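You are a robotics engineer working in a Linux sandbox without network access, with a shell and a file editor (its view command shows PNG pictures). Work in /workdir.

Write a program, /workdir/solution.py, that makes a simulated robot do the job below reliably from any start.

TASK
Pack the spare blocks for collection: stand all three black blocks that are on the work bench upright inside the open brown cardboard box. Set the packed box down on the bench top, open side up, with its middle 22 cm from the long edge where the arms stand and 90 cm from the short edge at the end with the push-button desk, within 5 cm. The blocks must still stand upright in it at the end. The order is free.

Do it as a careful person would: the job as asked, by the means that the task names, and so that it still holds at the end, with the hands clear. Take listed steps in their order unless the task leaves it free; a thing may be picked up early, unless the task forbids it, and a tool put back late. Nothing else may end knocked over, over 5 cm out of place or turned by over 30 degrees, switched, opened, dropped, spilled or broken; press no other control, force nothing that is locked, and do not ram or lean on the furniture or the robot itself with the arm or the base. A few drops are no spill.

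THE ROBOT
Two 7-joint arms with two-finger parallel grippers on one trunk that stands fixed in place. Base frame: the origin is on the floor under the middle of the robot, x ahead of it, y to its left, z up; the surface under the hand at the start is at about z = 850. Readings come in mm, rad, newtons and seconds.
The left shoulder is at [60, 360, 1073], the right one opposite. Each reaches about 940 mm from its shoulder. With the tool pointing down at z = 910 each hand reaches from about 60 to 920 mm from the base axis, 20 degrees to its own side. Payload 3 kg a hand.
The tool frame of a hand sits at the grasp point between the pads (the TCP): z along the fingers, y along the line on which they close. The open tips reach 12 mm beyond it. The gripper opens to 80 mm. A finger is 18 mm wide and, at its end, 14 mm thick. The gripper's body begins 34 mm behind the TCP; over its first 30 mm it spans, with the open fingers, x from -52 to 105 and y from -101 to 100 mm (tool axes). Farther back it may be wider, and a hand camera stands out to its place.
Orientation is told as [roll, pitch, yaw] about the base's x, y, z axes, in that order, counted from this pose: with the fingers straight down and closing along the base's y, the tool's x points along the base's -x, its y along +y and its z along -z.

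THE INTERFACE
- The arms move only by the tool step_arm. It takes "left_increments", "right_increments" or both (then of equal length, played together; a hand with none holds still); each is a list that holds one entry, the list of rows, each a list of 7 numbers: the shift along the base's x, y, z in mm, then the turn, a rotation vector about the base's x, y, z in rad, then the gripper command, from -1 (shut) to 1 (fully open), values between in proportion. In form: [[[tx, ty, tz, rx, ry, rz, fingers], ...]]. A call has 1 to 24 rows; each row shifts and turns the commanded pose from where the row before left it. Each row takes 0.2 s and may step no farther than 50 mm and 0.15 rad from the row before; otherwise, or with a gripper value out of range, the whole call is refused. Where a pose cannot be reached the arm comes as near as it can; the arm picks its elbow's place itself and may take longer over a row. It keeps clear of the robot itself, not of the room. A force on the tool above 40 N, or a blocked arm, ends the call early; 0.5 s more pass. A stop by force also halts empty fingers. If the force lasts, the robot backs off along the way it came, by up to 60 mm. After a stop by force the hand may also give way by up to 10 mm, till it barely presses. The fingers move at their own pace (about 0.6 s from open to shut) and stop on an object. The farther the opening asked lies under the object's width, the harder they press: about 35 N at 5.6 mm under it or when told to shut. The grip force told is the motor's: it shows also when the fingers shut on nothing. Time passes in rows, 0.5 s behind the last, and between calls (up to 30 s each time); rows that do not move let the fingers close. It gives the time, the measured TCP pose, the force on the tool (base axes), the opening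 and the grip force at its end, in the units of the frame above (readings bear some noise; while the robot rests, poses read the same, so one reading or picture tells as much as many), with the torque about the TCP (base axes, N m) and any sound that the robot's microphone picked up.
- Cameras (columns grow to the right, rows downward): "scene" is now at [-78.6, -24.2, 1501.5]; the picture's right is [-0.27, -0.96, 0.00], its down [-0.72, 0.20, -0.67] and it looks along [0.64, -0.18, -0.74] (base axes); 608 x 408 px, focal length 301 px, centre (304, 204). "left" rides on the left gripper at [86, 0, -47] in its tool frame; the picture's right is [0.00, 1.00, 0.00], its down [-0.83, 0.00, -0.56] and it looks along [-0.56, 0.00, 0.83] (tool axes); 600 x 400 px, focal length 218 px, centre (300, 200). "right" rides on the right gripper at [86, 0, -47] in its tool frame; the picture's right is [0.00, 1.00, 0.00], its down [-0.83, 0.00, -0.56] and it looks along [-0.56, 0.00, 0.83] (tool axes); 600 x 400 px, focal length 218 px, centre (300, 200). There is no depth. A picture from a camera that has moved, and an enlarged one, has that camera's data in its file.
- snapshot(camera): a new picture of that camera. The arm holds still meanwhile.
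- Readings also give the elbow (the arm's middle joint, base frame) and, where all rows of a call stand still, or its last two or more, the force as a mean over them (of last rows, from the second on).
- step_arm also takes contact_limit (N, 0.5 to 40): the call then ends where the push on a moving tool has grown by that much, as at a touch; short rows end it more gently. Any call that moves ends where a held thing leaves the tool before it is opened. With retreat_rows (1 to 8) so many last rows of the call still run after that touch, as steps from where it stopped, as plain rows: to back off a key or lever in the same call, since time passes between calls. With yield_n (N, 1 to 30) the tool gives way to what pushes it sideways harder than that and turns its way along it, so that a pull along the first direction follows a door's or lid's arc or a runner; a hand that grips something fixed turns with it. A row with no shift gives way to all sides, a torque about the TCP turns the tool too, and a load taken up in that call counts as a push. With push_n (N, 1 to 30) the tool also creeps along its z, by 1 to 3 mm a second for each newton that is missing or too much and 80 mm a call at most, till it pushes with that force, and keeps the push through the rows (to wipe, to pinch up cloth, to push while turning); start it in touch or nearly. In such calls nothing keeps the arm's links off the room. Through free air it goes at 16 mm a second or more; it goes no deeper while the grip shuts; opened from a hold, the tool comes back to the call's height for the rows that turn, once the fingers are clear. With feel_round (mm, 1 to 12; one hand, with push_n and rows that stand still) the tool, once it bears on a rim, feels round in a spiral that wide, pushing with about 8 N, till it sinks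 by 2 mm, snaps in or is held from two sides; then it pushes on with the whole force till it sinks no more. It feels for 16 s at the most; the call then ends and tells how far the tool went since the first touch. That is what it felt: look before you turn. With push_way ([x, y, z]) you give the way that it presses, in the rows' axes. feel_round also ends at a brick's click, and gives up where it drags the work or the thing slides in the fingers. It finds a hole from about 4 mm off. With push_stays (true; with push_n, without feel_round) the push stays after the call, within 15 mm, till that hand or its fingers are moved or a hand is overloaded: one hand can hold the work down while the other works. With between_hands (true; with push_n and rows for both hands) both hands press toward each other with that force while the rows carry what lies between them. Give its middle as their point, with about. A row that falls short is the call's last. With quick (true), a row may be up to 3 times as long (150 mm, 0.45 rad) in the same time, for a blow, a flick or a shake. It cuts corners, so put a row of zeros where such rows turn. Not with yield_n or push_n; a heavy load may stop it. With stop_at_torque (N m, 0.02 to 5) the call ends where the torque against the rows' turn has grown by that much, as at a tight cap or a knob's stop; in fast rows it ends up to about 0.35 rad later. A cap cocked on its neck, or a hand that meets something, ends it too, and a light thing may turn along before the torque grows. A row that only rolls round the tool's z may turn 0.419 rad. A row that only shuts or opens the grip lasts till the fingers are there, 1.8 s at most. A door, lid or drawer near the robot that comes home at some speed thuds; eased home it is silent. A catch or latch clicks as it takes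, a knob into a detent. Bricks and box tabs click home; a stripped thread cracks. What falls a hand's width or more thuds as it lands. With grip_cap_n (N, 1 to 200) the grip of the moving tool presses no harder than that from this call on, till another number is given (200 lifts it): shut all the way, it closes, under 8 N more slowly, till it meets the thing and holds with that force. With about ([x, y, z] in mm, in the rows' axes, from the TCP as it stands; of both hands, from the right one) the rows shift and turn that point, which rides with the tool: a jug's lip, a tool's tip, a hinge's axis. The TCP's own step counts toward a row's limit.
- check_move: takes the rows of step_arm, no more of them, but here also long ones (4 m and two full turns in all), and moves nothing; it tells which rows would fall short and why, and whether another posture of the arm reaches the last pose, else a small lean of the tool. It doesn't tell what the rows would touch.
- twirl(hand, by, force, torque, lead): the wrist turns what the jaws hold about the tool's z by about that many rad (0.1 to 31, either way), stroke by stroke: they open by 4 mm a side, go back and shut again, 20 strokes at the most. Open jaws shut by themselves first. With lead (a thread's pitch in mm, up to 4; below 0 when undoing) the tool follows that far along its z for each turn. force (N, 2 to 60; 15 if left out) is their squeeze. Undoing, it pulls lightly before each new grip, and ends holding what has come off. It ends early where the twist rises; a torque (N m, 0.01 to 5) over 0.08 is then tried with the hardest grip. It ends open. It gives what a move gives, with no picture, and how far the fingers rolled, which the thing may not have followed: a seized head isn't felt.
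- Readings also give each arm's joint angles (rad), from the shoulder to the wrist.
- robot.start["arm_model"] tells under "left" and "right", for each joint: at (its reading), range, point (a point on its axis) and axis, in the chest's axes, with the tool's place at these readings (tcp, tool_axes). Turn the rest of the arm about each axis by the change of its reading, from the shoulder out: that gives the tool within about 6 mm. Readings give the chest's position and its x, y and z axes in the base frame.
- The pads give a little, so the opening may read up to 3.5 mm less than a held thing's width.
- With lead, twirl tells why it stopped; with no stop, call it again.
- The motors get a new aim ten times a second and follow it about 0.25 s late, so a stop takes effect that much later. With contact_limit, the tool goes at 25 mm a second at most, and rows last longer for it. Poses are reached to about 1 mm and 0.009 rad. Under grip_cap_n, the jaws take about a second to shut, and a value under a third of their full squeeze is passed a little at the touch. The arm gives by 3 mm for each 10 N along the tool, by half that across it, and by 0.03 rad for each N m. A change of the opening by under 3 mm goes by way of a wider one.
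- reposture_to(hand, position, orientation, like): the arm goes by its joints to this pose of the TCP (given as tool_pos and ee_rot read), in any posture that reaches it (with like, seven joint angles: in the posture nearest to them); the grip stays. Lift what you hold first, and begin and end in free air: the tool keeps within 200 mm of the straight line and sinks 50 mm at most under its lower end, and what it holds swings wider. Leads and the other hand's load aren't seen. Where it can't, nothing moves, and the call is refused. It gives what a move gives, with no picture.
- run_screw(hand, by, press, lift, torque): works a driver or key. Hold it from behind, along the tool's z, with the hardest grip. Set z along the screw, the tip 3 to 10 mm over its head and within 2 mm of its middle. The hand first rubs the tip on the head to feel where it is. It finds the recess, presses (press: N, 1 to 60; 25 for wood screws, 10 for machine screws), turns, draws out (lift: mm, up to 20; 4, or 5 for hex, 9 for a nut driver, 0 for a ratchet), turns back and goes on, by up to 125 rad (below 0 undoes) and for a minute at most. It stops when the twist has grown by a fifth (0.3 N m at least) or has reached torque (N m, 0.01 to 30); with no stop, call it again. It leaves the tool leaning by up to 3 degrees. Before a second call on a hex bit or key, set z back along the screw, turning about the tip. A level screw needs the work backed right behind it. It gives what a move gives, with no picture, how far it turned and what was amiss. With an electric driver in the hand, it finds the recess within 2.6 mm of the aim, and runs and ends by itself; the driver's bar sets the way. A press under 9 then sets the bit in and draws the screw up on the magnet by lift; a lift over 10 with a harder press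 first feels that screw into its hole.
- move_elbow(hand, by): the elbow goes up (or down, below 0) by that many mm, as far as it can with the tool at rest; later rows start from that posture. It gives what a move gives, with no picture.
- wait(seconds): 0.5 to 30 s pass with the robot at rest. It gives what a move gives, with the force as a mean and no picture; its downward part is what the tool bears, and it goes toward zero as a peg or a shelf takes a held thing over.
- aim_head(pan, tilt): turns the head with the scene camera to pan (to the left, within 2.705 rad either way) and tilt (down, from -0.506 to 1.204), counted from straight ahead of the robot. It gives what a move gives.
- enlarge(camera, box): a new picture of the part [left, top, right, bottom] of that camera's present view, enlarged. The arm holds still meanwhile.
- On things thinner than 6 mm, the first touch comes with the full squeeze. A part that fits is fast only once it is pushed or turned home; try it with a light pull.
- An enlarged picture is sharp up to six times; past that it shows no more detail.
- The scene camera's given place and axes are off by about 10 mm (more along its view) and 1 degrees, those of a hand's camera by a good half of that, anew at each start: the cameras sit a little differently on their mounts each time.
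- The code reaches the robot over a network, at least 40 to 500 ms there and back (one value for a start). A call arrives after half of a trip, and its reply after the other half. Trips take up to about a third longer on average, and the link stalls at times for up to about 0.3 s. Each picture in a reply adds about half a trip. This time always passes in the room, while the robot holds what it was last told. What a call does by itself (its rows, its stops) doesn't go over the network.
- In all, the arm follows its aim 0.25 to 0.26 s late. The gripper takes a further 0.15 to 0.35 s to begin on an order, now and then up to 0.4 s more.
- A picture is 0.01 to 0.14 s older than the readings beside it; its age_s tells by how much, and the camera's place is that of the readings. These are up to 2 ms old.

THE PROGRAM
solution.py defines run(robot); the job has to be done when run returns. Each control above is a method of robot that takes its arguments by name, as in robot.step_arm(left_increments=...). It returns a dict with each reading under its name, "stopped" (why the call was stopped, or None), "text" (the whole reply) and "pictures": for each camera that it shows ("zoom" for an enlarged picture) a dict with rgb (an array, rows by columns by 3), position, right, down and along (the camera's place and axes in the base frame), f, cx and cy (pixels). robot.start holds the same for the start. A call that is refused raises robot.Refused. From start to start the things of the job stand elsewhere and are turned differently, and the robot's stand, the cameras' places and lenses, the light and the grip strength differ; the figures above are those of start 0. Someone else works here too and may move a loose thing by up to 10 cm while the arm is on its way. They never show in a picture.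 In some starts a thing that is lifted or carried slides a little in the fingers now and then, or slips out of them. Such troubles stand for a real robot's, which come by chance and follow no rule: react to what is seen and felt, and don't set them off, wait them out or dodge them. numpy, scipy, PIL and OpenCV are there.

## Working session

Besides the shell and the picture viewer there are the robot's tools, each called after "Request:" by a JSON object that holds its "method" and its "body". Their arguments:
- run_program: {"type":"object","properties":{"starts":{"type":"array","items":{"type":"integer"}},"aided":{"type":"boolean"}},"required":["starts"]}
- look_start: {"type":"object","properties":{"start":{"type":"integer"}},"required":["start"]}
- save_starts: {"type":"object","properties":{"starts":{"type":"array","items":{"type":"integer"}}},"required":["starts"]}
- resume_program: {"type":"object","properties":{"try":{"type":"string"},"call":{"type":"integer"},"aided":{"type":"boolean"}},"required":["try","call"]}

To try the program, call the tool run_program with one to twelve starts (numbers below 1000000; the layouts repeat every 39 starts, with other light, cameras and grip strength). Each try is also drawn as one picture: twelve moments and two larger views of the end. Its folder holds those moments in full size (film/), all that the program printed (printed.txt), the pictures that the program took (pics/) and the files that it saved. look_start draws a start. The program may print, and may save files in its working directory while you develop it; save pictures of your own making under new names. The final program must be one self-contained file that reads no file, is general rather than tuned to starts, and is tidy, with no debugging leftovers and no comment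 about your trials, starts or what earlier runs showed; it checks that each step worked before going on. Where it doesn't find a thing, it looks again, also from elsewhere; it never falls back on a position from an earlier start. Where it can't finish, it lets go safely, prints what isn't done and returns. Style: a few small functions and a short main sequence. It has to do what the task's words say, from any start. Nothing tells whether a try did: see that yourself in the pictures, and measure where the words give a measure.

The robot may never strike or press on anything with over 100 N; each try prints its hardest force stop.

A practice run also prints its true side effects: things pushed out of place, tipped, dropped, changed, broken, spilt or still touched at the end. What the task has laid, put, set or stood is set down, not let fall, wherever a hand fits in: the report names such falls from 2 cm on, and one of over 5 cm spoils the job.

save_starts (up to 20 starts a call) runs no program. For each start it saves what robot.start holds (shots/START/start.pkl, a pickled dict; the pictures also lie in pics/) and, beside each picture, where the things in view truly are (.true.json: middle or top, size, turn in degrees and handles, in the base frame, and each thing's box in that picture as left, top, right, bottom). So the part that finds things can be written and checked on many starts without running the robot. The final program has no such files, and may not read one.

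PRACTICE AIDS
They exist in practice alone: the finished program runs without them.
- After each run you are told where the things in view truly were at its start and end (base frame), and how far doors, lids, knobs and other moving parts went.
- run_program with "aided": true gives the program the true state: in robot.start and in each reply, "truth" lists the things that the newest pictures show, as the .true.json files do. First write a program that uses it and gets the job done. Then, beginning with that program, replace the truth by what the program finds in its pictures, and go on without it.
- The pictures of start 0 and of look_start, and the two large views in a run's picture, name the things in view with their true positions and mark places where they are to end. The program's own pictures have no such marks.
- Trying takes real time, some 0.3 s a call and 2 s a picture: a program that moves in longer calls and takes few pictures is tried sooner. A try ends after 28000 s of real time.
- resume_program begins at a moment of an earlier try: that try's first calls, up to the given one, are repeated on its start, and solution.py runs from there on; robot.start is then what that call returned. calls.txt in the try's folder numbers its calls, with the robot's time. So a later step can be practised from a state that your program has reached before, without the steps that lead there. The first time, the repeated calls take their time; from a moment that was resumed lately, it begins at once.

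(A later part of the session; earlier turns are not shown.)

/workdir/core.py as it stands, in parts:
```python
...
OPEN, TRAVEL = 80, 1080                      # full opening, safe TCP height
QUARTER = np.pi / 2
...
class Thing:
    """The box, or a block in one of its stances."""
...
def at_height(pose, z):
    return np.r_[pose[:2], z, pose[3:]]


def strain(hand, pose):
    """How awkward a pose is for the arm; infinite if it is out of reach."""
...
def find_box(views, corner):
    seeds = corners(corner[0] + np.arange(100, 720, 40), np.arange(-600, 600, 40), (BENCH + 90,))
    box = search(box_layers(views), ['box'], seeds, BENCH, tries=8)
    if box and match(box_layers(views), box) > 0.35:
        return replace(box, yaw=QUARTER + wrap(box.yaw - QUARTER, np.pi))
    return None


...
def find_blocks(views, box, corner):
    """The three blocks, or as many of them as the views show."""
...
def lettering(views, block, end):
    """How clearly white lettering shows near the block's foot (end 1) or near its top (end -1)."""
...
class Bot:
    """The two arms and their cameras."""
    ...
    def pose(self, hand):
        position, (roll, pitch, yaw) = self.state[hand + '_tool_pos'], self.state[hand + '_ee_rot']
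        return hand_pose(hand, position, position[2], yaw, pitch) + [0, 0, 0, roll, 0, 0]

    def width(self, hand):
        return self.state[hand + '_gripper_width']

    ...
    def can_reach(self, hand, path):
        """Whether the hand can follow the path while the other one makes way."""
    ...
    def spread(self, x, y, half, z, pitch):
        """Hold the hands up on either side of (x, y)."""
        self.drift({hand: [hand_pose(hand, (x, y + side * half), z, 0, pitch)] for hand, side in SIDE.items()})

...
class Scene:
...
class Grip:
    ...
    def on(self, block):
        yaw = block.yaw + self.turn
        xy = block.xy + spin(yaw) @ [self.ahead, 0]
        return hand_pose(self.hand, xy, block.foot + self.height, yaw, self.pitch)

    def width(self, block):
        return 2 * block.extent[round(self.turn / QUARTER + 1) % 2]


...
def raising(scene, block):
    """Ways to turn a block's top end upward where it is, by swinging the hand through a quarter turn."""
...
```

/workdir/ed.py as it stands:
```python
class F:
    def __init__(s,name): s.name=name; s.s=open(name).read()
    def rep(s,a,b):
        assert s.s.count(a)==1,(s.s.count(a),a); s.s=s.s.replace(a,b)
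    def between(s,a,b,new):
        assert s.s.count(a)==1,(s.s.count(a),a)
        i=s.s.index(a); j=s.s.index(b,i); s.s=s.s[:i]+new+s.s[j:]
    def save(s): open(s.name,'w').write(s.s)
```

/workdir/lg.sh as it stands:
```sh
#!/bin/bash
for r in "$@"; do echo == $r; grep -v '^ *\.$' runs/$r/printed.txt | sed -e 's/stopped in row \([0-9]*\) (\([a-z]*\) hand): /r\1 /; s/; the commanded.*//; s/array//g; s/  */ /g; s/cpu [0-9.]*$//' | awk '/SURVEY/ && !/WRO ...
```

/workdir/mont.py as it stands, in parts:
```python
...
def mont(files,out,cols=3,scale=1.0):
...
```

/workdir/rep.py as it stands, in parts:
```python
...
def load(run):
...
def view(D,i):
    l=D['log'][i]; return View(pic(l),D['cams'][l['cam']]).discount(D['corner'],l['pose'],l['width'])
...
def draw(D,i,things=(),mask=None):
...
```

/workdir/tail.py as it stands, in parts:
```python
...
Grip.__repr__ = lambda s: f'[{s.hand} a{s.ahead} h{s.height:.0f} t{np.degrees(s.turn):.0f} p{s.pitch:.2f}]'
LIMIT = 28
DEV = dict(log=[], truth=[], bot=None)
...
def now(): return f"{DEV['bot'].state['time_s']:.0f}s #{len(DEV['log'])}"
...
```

View /workdir/v/a.png

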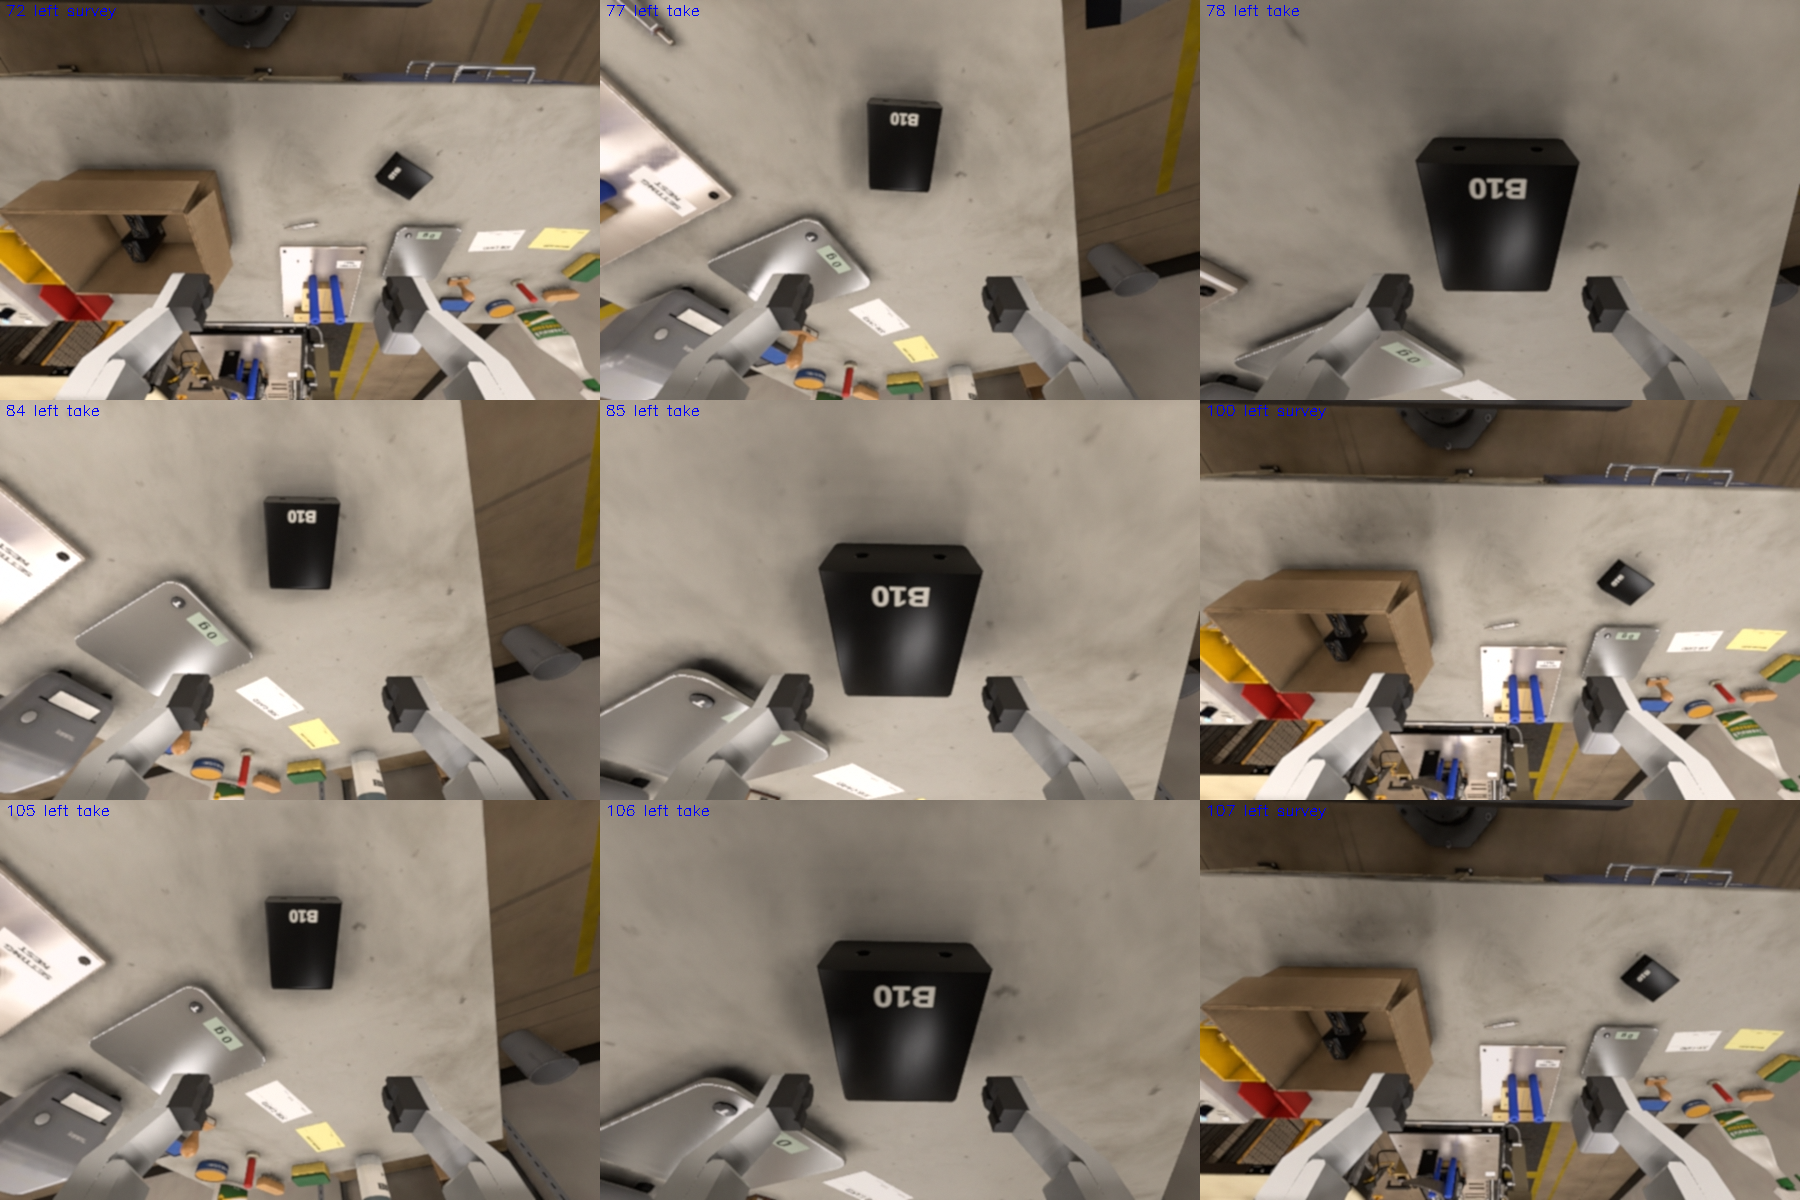

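```bash
cd /workdir && cat > a_.py <<'EOF'
from bare import *
D=pickle.load(open('/tmp/D13.pkl','rb'))
for a in (100,233,240,246,252,261):
    g=list(range(a,a+5)); V=[view(D,i) for i in g]; box=find_box(V[2:5],D['corner']); B=find_blocks(V,box,D['corner']); print(a,B,[(round(lettering(V,b,1),2),round(lettering(V,b,-1),2)) for b in B if not b.boxed])
mont([draw(D,i) for i in (233,238,239,240,245,246,251,252,257,261,266,267)],'v/b.png',3)
EOF
OMP_NUM_THREADS=1 python a_.py; sed -n 760,850p runs/026_start13/calls.txt | awk '{printf "%s:%s:%s ", $1,$2,substr($4,1,2)}'
```

```text
100 [<upright 549 -96 1 in>, <upright 633 -134 -0 in>, <flat 488 533 61>] [(np.float32(0.43), np.float32(0.0))]
233 [<upright 550 -96 181 in>, <flat 441 583 60>, <upright 633 -134 180 in>] [(np.float32(0.31), np.float32(0.01))]
240 [<upright 549 -96 181 in>, <upright 633 -134 -1 in>, <flat 459 610 240>] [(np.float32(0.05), np.float32(0.0))]
246 [<upright 549 -96 181 in>, <upright 634 -134 -1 in>, <flat 458 611 240>] [(np.float32(0.04), np.float32(0.0))]
252 [<upright 549 -96 180 in>, <upright 634 -134 181 in>, <flat 458 611 240>] [(np.float32(0.04), np.float32(0.0))]
261 [<upright 492 583 -31>, <upright 549 -96 1 in>, <upright 633 -134 180 in>] [(np.float32(0.06), np.float32(0.0))]
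760:1508.1:st 761:1511.0:st 762:1511.3:sn 763:1511.7:sn 764:1515.0:st 765:1515.3:sn 766:1515.7:sn 767:1517.9:st 768:1518.1:sn 769:1524.1:ch 770:1527.7:st 771:1529.1:st 772:1529.3:sn 773:1535.8:st 774:1536.0:sn 775:1537.6:st 776:1540.4:st 777:1541.8:st 778:1545.6:st 779:1546.9:st 780:1549.0:st 781:1550.3:st 782:1552.1:st 783:1553.9:st 784:1554.8:st 785:1558.0:st 786:1558.3:sn 787:1558.7:sn 788:1562.0:st 789:1562.3:sn 790:1562.7:sn 791:1564.8:st 792:1565.1:sn 793:1571.9:ch 794:1576.5:st 795:1577.9:st 796:1578.1:sn 797:1579.3:st 798:1581.1:st 799:1582.4:st 800:1583.4:st 801:1588.0:st 802:1588.2:sn 803:1588.7:sn 804:1592.0:st 805:1592.2:sn 806:1592.7:sn 807:1594.8:st 808:1595.1:sn 809:1601.7:ch 810:1606.2:st 811:1607.6:st 812:1607.9:sn 813:1609.0:st 814:1610.8:st 815:1612.2:st 816:1613.2:st 817:1617.7:st 818:1618.0:sn 819:1618.4:sn 820:1621.7:st 821:1622.0:sn 822:1622.4:sn 823:1624.5:st 824:1624.8:sn 825:1635.0:st 826:1635.3:sn 827:1635.7:sn 828:1646.7:st 829:1646.9:sn 830:1647.3:sn 831:1658.3:ch 832:1661.1:st 833:1662.7:st 834:1668.5:st 835:1669.9:st 836:1673.0:st 837:1674.8:st 838:1676.6:st 839:1678.3:st 840:1680.1:st 841:1683.3:st 842:1683.5:sn 843:1684.0:sn 844:1687.2:st 845:1687.5:sn 846:1687.9:sn 847:1690.0:st 848:1690.3:sn 849:1696.2:ch 850:1699.8:st 
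```

View /workdir/v/b.png

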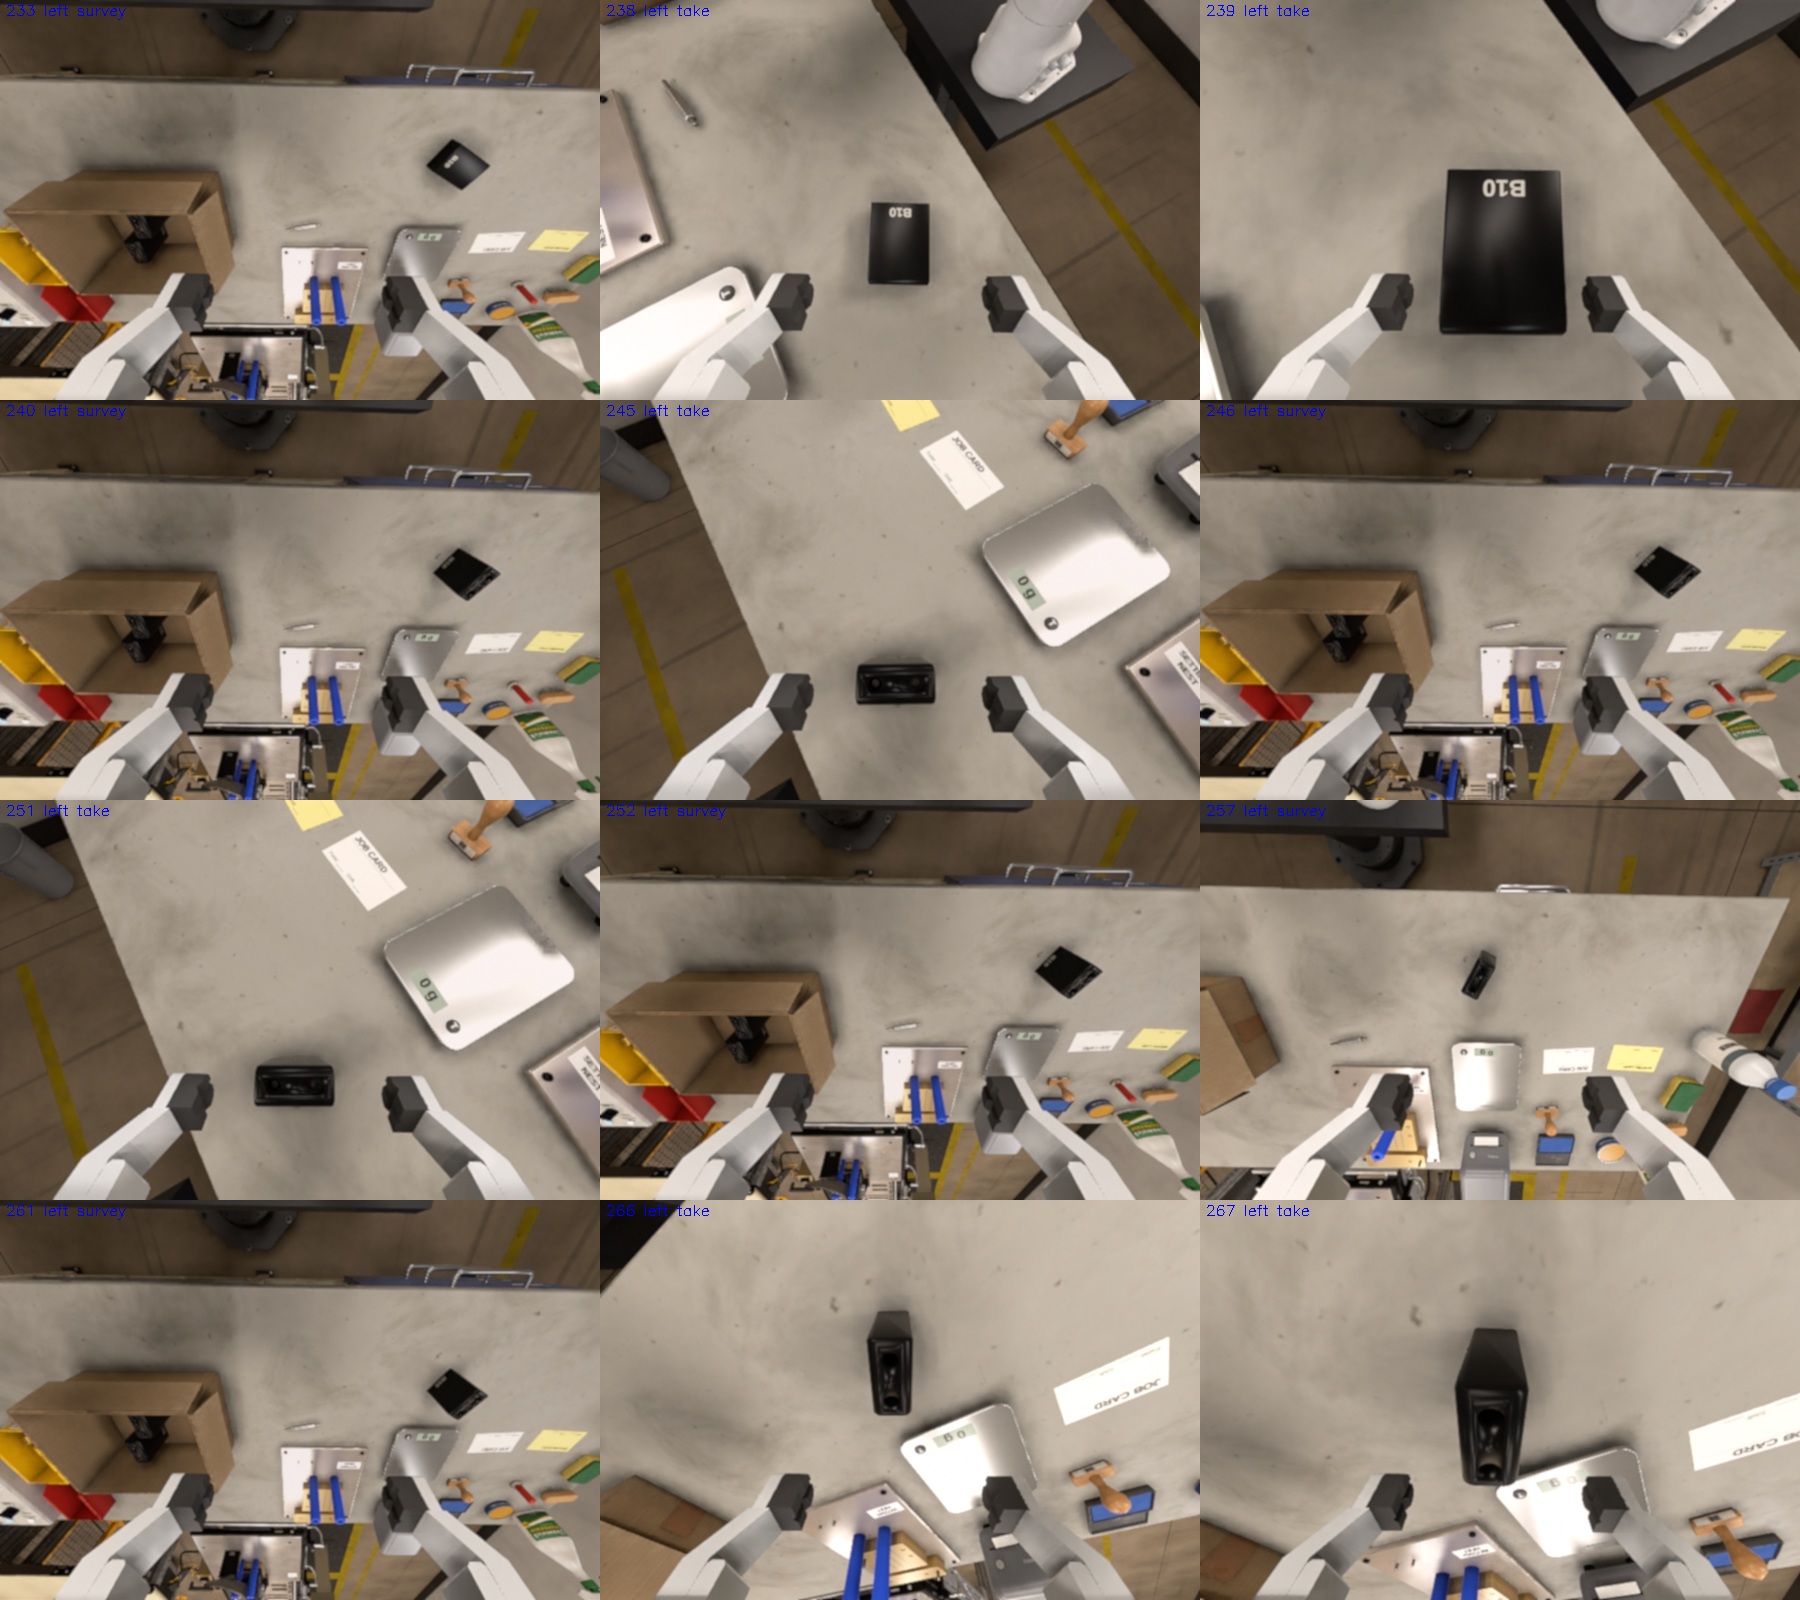

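```bash
cd /workdir && cat > /tmp/e.py <<'EOF'
import sys; sys.path.append('/workdir')
from ed import F
f = F('tail.py')
f.s += '''_play, _lower = Bot.play, lower
def play(self, paths, step=45, **o):
    try: return _play(self, paths, step, **o)
    finally:
        s = self.state['stopped']
        if s and 'left the tool' not in s and ('contact_limit' not in o or max(np.linalg.norm(self.state[h + '_force']) for h in paths) > 20):
            print(now(), '  STOP', s[:150], [(self.pose(h), self.width(h), self.state[h + '_force']) for h in paths], o)
Bot.play = play
def lower(bot, hand, pose, boxed):
    r = _lower(bot, hand, pose, boxed); dz = bot.pose(hand)[2] - pose[2]
    if not r or abs(dz + 1) > 5 or VERBOSE: print(now(), f'  LOWER {r} dz {dz:.1f} width {bot.width(hand)}', bot.state[hand + '_force'], (bot.state['stopped'] or '')[:100])
    return r
VERBOSE = True
'''
f.rep('LIMIT = 28', 'LIMIT = 16')
f.save()
EOF
python /tmp/e.py; cat core.py tail.py > solution.py; sed -n 176,190p runs/026_start13/calls.txt
```

```text
176 349.6 s snapshot
177 351.6 s step_arm
178 357.4 s step_arm
179 359.2 s step_arm
180 361.0 s step_arm
181 362.8 s step_arm
182 364.1 s step_arm
183 367.2 s step_arm
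184 367.5 s snapshot
185 367.9 s snapshot
186 371.3 s step_arm
187 371.6 s snapshot
188 372.0 s snapshot
189 374.3 s step_arm
190 374.5 s snapshot
```

Request:
{"method": "resume_program", "body": {"try": "026_start13", "call": 125, "aided": true}}

```text
start 13: the program ran to its end; ended at 1068 s after 398 calls; force stops 2, the hardest at 40 N; side effects: block tipped; picture: runs/027_start13/film.png
truly, at the start (base frame, mm): black block middle [464.0, -14.0, 898.0], turned 48.0 degrees; black block middle [376.0, -248.0, 898.0], turned -133.0 degrees; black block middle [385.0, -384.0, 898.0], turned 21.0 degrees; open cardboard box middle [783.0, -121.0, 930.0], turned 175.0 degrees; work bench top [710.0, 100.0, 850.0], turned -90.0 degrees; plug gauge middle [626.0, 251.0, 856.0], turned -78.0 degrees; pivot bush middle [652.0, -442.0, 863.0], turned -90.0 degrees; pivot bush middle [648.0, -472.0, 863.0], turned -70.0 degrees; pivot bush middle [678.0, -458.0, 863.0], turned -50.0 degrees; pivot bush middle [677.0, -503.0, 864.0], turned -76.0 degrees; pivot bush middle [722.0, -435.0, 864.0], turned -131.0 degrees; parts bin middle [710.0, -470.0, 885.0], turned -90.0 degrees; pivot bush middle [724.0, -490.0, 864.0], turned 34.0 degrees; line start button middle [725.0, -625.0, 943.0], slid to -0.0 (shut 0.0, open 4.0)
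truly, at the end (base frame, mm): black block middle [535.0, -100.0, 904.0], turned -4.0 degrees; ship carton top [579.0, -103.0, 856.0], turned 87.0 degrees; black block middle [440.0, -660.0, 868.0], turned 30.0 degrees; black block middle [621.0, -142.0, 904.0], turned -3.0 degrees; open cardboard box middle [582.0, -101.0, 930.0], turned 87.0 degrees; work bench top [710.0, 100.0, 850.0], turned -90.0 degrees; line start button middle [725.0, -625.0, 943.0], slid to -0.0 (shut 0.0, open 4.0); stop button middle [725.0, -720.0, 943.0], slid to -0.0 (shut 0.0, open 4.0); oil cup middle [610.0, -870.0, 885.0], turned -90.0 degrees; pivot bush middle [648.0, -472.0, 863.0], turned -70.0 degrees; pivot bush middle [677.0, -503.0, 864.0], turned -76.0 degrees; reset button middle [725.0, -815.0, 943.0], slid to -0.0 (shut 0.0, open 4.0); pivot bush middle [652.0, -442.0, 863.0], turned -90.0 degrees; pivot bush middle [678.0, -458.0, 863.0], turned -50.0 degrees; parts bin middle [710.0, -470.0, 885.0], turned -90.0 degrees; pivot bush middle [724.0, -490.0, 864.0], turned 34.0 degrees
truly, parts that move: line start button slides from 0 (shut) to 4 (open) mm: -0 at the start, -0 to -0 on the way, -0 at the end; stop button slides from 0 (shut) to 4 (open) mm: -0 at the start, -0 to -0 on the way, -0 at the end; reset button slides from 0 (shut) to 4 (open) mm: -0 at the start, -0 to -0 on the way, -0 at the end; emergency stop button slides from 0 (shut) to 7 (open) mm: 0 at the start, 0 to 0 on the way, 0 at the end; far belt button slides from 0 (shut) to 4 (open) mm: -0 at the start, -0 to -0 on the way, -0 at the end; top bench drawer slides from 0 (shut) to 420 (open) mm: 0 at the start, 0 to 0 on the way, 0 at the end; middle bench drawer slides from 0 (shut) to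 420 (open) mm: 0 at the start, 0 to 0 on the way, 0 at the end; parts scale tare button slides from 0 (shut) to 2 (open) mm: -0 at the start, -0 to -0 on the way, -0 at the end
                                                                                                                                                                                                                                                                                                                                                                                                                                                                                                                                                                                                                                                                                                                                                                                                                                                                                                                                                                                                                                                                                                                                                                                                                                                                                                                                                                                                                                                                                                                                                                                                                                                                                                                                                                                                                                                                                                                                                                                                                                                                                                                                                                                                                                                                                                              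                                                                                                                                                                                                                                                                                    .
```

```bash
cd /workdir; W=330 ./lg.sh 027_start13
```

```text
== 027_start13
259s #8 CAL [([0.52, 0.71, -0.98], ([-0.8, 1.6, -4.5])), ([-0.19, -0.12, 0.17], ([ 1.6, -3.7, 7.9]))] [ 292. -998.] goal error [2. 2.]
272s #13 SURVEY <box 574 -114 87> [<upright 443 -611 173>, <upright 443 231 2>, <flat 461 -329 125>] 
272s #13 MOVE <upright 443 231 2> [left a0 h73 t180 p0.00] -> <upright 531 -112 -3 in> lifts [14, 180] lane 151 
308s #16 LOWER True dz 11.9 width 35.8 [0.1, -0.6, -2.9] r4 the force on the tool changed by as much as was asked
328s #21 SURVEY <box 575 -114 87> [<upright 442 -612 -6>, <flat 461 -329 125>, <upright 534 -103 175 in>] | box [-0.3 6.6] -1.1; WRONG ODD [533.0, -106.0, 915.0] yaw -3.0 tilt 5 z [866.0, 965.0]; [3.9 1. ] 0; [ 1.4 -0.8] -6 
328s #21 MOVE <upright 442 -612 -6> [right a0 h73 t0 p0.00] -> <upright 617 -153 -3 in> lifts [58, 179] lane 150 
364s #24 LOWER True dz -0.5 width 35.8 [0.8, 0.0, -2.0] r2 the force on the tool changed by as much as was asked
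Looking again: the place for the block was not free.
370s #24 at [(([ 444.3, -609.9, 1078.3, 0. , -0. , 0. ]), 79.9)] 
380s #29 SURVEY <box 575 -114 87> [<upright 441 -613 174>, <flat 461 -329 125>, <upright 534 -104 177 in>] | box [-0.5 6.6] -1.2; WRONG ODD [533.0, -106.0, 915.0] yaw -3.0 tilt 5 z [866.0, 965.0]; [3.8 1.4] -0; [ 0.7 -1.4] -6 
380s #29 MOVE <upright 441 -613 174> [right a0 h73 t180 p0.00] -> <upright 616 -153 177 in> lifts [58, 179] lane 149 
416s #32 LOWER True dz 1.8 width 36.0 [-0.8, -0.2, -2.8] r2 the force on the tool changed by as much as was asked
Looking again: the place for the block was not free.
422s #32 at [(([ 442.2, -612.6, 1080. , 0. , 0. , 0. ]), 79.8)] 
451s #41 SURVEY <box 575 -114 87> [<upright 440 -612 -4>, <flat 461 -329 125>, <upright 534 -103 -4 in>] | box [-0.5 6.7] -1.1; WRONG ODD [533.0, -106.0, 915.0] yaw -3.0 tilt 5 z [866.0, 965.0]; [3.7 1.1] -0; [0.9 0.2] -5 
451s #41 DRAG <upright 440 -612 -4> ('right', 0, ([ 439.9, -611.8, 959. , 0. , 0. , -0.1]), ([50., 0.])) 
490s #46 SURVEY <box 575 -114 87> [<upright 448 -611 -7>, <flat 461 -329 125>, <upright 534 -104 174 in>] | box [-0.4 6.6] -1.3; WRONG ODD [533.0, -106.0, 915.0] yaw -3.0 tilt 5 z [866.0, 965.0]; [3.9 1.1] -0; [0.7 0.8] -8 
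490s #46 MOVE <upright 448 -611 -7> [right a0 h73 t0 p0.00] -> <upright 616 -153 -3 in> lifts [14, 179] lane 156 
523s #49 LOWER True dz 0.0 width 35.7 [-0.3, -0.6, -2.8] r2 the force on the tool changed by as much as was asked
Looking again: the place for the block was not free.
530s #49 at [(([ 447.2, -611.5, 1081.5, -0. , 0. , 0. ]), 79.9)] 
540s #54 SURVEY <box 575 -115 87> [<upright 451 -611 -5>, <upright 534 -104 -4 in>, <flat 461 -328 125>] | box [-0.2 6.4] -1.2; WRONG ODD [533.0, -106.0, 915.0] yaw -3.0 tilt 5 z [866.0, 965.0]; [3.6 1.6] 0; [ 1.5 -0.3] -7 
540s #54 MOVE <upright 451 -611 -5> [right a0 h73 t0 p0.00] -> <upright 617 -153 -3 in> lifts [14, 179] lane 159 
574s #57 LOWER False dz 26.0 width 36.0 [-0.8, 0.4, -2.7] r3 the force on the tool changed by as much as was asked
580s #57 LOWER False dz 22.0 width 35.8 [-0.6, -0.8, -2.0] r1 the force on the tool changed by as much as was asked
Looking again: the place for the block was not free.
586s #57 at [(([ 451.6, -611.3, 1080.2, 0. , -0. , 0. ]), 79.8)] 
613s #66 SURVEY <box 581 -103 87> [<upright 450 -612 -5>, <flat 460 -329 125>, <upright 536 -100 -4 in>] 
613s #66 DRAG <upright 450 -612 -5> ('right', 0, ([ 449.9, -612.2, 959. , 0. , 0. , -0. ]), ([50., 0.])) 
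654s #71 SURVEY <box 581 -103 87> [<upright 501 -614 2>, <flat 460 -329 125>, <upright 536 -101 -2 in>] 
654s #71 MOVE <upright 501 -614 2> [right a0 h73 t0 p0.00] -> <upright 623 -141 -3 in> lifts [58, 179] lane 180 
688s #74 LOWER True dz -0.6 width 36.3 [0.0, 0.9, -3.2] r4 the force on the tool changed by as much as was asked
704s #79 SURVEY <box 581 -103 87> [<flat 461 -329 125>, <upright 623 -141 178 in>, <upright 537 -101 177 in>] 
704s #79 DRAG <flat 461 -329 125> ('right', 0, ([ 460.5, -328.7, 899. , 0. , 0. , 1.5]), ([ -0., -100.])) 
749s #84 SURVEY <box 581 -103 87> [<flat 458 -428 126>, <upright 537 -101 176 in>, <upright 624 -141 -1 in>] 
749s #84 MOVE <flat 458 -428 126> [right a0 h22 t180 p0.00] -> <flat 472 -538 -60> lifts [20] lane 180 
782s #86 LOWER True dz 0.4 width 71.9 [0.0, -0.1, -1.9] r2 the force on the tool changed by as much as was asked
800s #91 SURVEY <box 581 -103 87> [<flat 475 -537 301>, <upright 537 -101 178 in>, <upright 626 -142 -2 in>] 
800s #91 MOVE <flat 475 -537 301> [right a0 h22 t0 p0.00] -> <flat 472 -608 -60> lifts [20] lane 180 
828s #93 LOWER True dz 0.5 width 72.1 [0.4, -0.5, -2.6] r2 the force on the tool changed by as much as was asked
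844s #98 SURVEY <box 581 -103 87> [<flat 469 -602 301>, <upright 537 -100 174 in>, <upright 625 -141 -3 in>] 
844s #98 MOVE <flat 469 -602 301> [right a0 h22 t0 p0.00] -> <flat 472 -678 -60> lifts [20] lane 180 
874s #100 LOWER True dz 0.7 width 71.9 [0.4, -0.5, -3.7] r2 the force on the tool changed by as much as was asked
890s #105 SURVEY <box 580 -103 87> [<flat 473 -673 299>, <upright 537 -100 175 in>, <upright 624 -142 -1 in>] 
890s #105 MOVE <flat 473 -673 299> [right a0 h22 t0 p0.00] -> <flat 442 -713 -60> lifts [20] lane 150 
919s #107 LOWER True dz 0.1 width 71.7 [-0.4, 0.0, -2.9] r2 the force on the tool changed by as much as was asked
936s #112 SURVEY <box 581 -103 87> [<flat 441 -710 297>, <upright 537 -101 -5 in>, <upright 625 -141 -2 in>] 
936s #112 MOVE <flat 441 -710 297> [right a0 h22 t0 p0.00] -> <flat 442 -643 -60> lifts [20] lane 150 
965s #114 LOWER True dz -0.3 width 72.0 [-0.3, 0.6, -2.8] r2 the force on the tool changed by as much as was asked
982s #119 SURVEY <box 581 -103 87> [<flat 443 -638 298>, <upright 537 -101 -5 in>, <upright 624 -141 -2 in>] 
982s #119 MOVE <flat 443 -638 298> [right a0 h22 t0 p0.00] -> <flat 442 -713 -60> lifts [20] lane 150 
1013s #121 LOWER True dz 0.7 width 72.1 [1.4, -0.6, -3.7] r2 the force on the tool changed by as much as was asked
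1030s #126 SURVEY <box 581 -103 87> [<flat 442 -711 298>, <upright 536 -100 -4 in>, <upright 624 -141 -4 in>] 
1030s #126 MOVE <flat 442 -711 298> [right a0 h22 t0 p0.00] -> <flat 442 -643 -60> lifts [20] lane 150 
1059s #128 STOP r5 the force on the tool passed its limit at 40 N (the readings are from after the stop)
Looking again: an arm did not arrive.
1059s #128 at [(([ 445. , -646.1, 898.3, 0. , 0. , -1. ]), 21.7)] r5 the force on the tool passed its limit at 40 N (the reading
1068s #128 at [(([ 445.1, -646.2, 1079. , 0. , 0. , -1. ]), 79.7)] 
Not done: practice limit.
1068s #128 END 
```

```bash
cd /workdir && cat > exp.py <<'EOF'


def run(robot):
    bot = Bot(robot)
    bot.spread(430, 0, 520, 1250, 0.3); bot.spread(330, 0, 240, 1250, 0); bot.spread(590, 100, 150, 1200, 0.2)
    for kind in ('flat', 'upside down'):
      for x in (390, 520):
        for y in (300, 420, 540, 680):
            line = f'{kind} x{x} y{y}: '
            for deg in (45, 60, 75, 90, 105, 120) if kind == 'flat' else (60, 90, 120):
                block = Thing(kind, x, y, np.radians(deg))
                scene = Scene(Thing('box', 580, -600, QUARTER), [block], np.array([2000, -1000]), set())
                grip, last, target = next(raising(scene, block))
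                start, end = grip.on(block), last.on(target)
                ok = bot.can_reach('left', [at_height(start, TRAVEL), start, at_height(start, start[2] + 35), at_height(end, end[2] + 35), end, at_height(end, TRAVEL)])
                line += f" {deg}:{'ok' if ok else 'NO'}({strain('left', start):.0f},{strain('left', end):.0f})"
            print(line)
EOF
cat core.py exp.py > solution.py
```

```text
(no output)
```

Request:
{"method": "run_program", "body": {"starts": [13], "aided": true}}

```text
start 13: the program ran to its end; ended at 28 s after 75 calls; force stops 0; side effects: none; picture: runs/028_start13/film.png
truly, at the start (base frame, mm): black block middle [464.0, -14.0, 898.0], turned 48.0 degrees; black block middle [376.0, -248.0, 898.0], turned -133.0 degrees; black block middle [385.0, -384.0, 898.0], turned 21.0 degrees; open cardboard box middle [783.0, -121.0, 930.0], turned 175.0 degrees; work bench top [710.0, 100.0, 850.0], turned -90.0 degrees; plug gauge middle [626.0, 251.0, 856.0], turned -78.0 degrees; pivot bush middle [652.0, -442.0, 863.0], turned -90.0 degrees; pivot bush middle [648.0, -472.0, 863.0], turned -70.0 degrees; pivot bush middle [678.0, -458.0, 863.0], turned -50.0 degrees; pivot bush middle [677.0, -503.0, 864.0], turned -76.0 degrees; pivot bush middle [722.0, -435.0, 864.0], turned -131.0 degrees; parts bin middle [710.0, -470.0, 885.0], turned -90.0 degrees; pivot bush middle [724.0, -490.0, 864.0], turned 34.0 degrees; line start button middle [725.0, -625.0, 943.0], slid to -0.0 (shut 0.0, open 4.0)
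truly, at the end (base frame, mm): black block middle [464.0, -14.0, 898.0], turned 48.0 degrees; ship carton top [785.0, -124.0, 856.0], turned 175.0 degrees; black block middle [376.0, -248.0, 898.0], turned -133.0 degrees; black block middle [385.0, -384.0, 898.0], turned 21.0 degrees; open cardboard box middle [783.0, -121.0, 930.0], turned 175.0 degrees; work bench top [710.0, 100.0, 850.0], turned -90.0 degrees; plug gauge middle [626.0, 251.0, 856.0], turned -78.0 degrees
truly, parts that move: line start button slides from 0 (shut) to 4 (open) mm: -0 at the start, -0 to -0 on the way, -0 at the end
flat x390 y300:  45:ok(66,306) 60:ok(101,247) 75:ok(154,208) 90:ok(230,189) 105:ok(inf,inf) 120:ok(inf,inf)
flat x390 y420:  45:NO(37,inf) 60:ok(56,332) 75:ok(86,267) 90:ok(132,220) 105:ok(199,194) 120:ok(290,inf)
flat x390 y540:  45:ok(32,inf) 60:ok(39,323) 75:ok(49,264) 90:ok(66,212) 105:ok(96,174) 120:ok(145,157)
flat x390 y680:  45:ok(102,193) 60:ok(105,187) 75:ok(101,163) 90:ok(93,133) 105:ok(87,111) 120:ok(90,103)
flat x520 y300:  45:ok(93,117) 60:ok(89,102) 75:ok(96,105) 90:ok(121,124) 105:ok(inf,inf) 120:ok(inf,inf)
flat x520 y420:  45:ok(102,144) 60:ok(93,117) 75:ok(89,102) 90:ok(96,105) 105:ok(121,125) 120:ok(inf,inf)
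flat x520 y540:  45:ok(151,124) 60:ok(138,105) 75:ok(121,89) 90:ok(108,87) 105:ok(106,101) 120:ok(121,133)
flat x520 y680:  45:ok(287,55) 60:ok(274,55) 75:ok(247,54) 90:ok(212,62) 105:ok(178,85) 120:ok(151,127)
upside down x390 y300:  60:ok(107,246) 90:ok(240,183) 120:ok(inf,inf)
upside down x390 y420:  60:NO(59,345) 90:ok(140,215) 120:ok(301,inf)
upside down x390 y540:  60:ok(37,inf) 90:ok(68,217) 120:ok(151,154)
upside down x390 y680:  60:ok(96,225) 90:ok(87,147) 120:ok(89,106)
upside down x520 y300:  60:ok(86,106) 90:ok(123,130) 120:ok(inf,inf)
upside down x520 y420:  60:ok(88,127) 90:ok(96,107) 120:ok(inf,inf)
upside down x520 y540:  60:ok(129,121) 90:ok(104,90) 120:ok(122,142)
upside down x520 y680:  60:ok(259,69) 90:ok(203,65) 120:ok(148,134)
```

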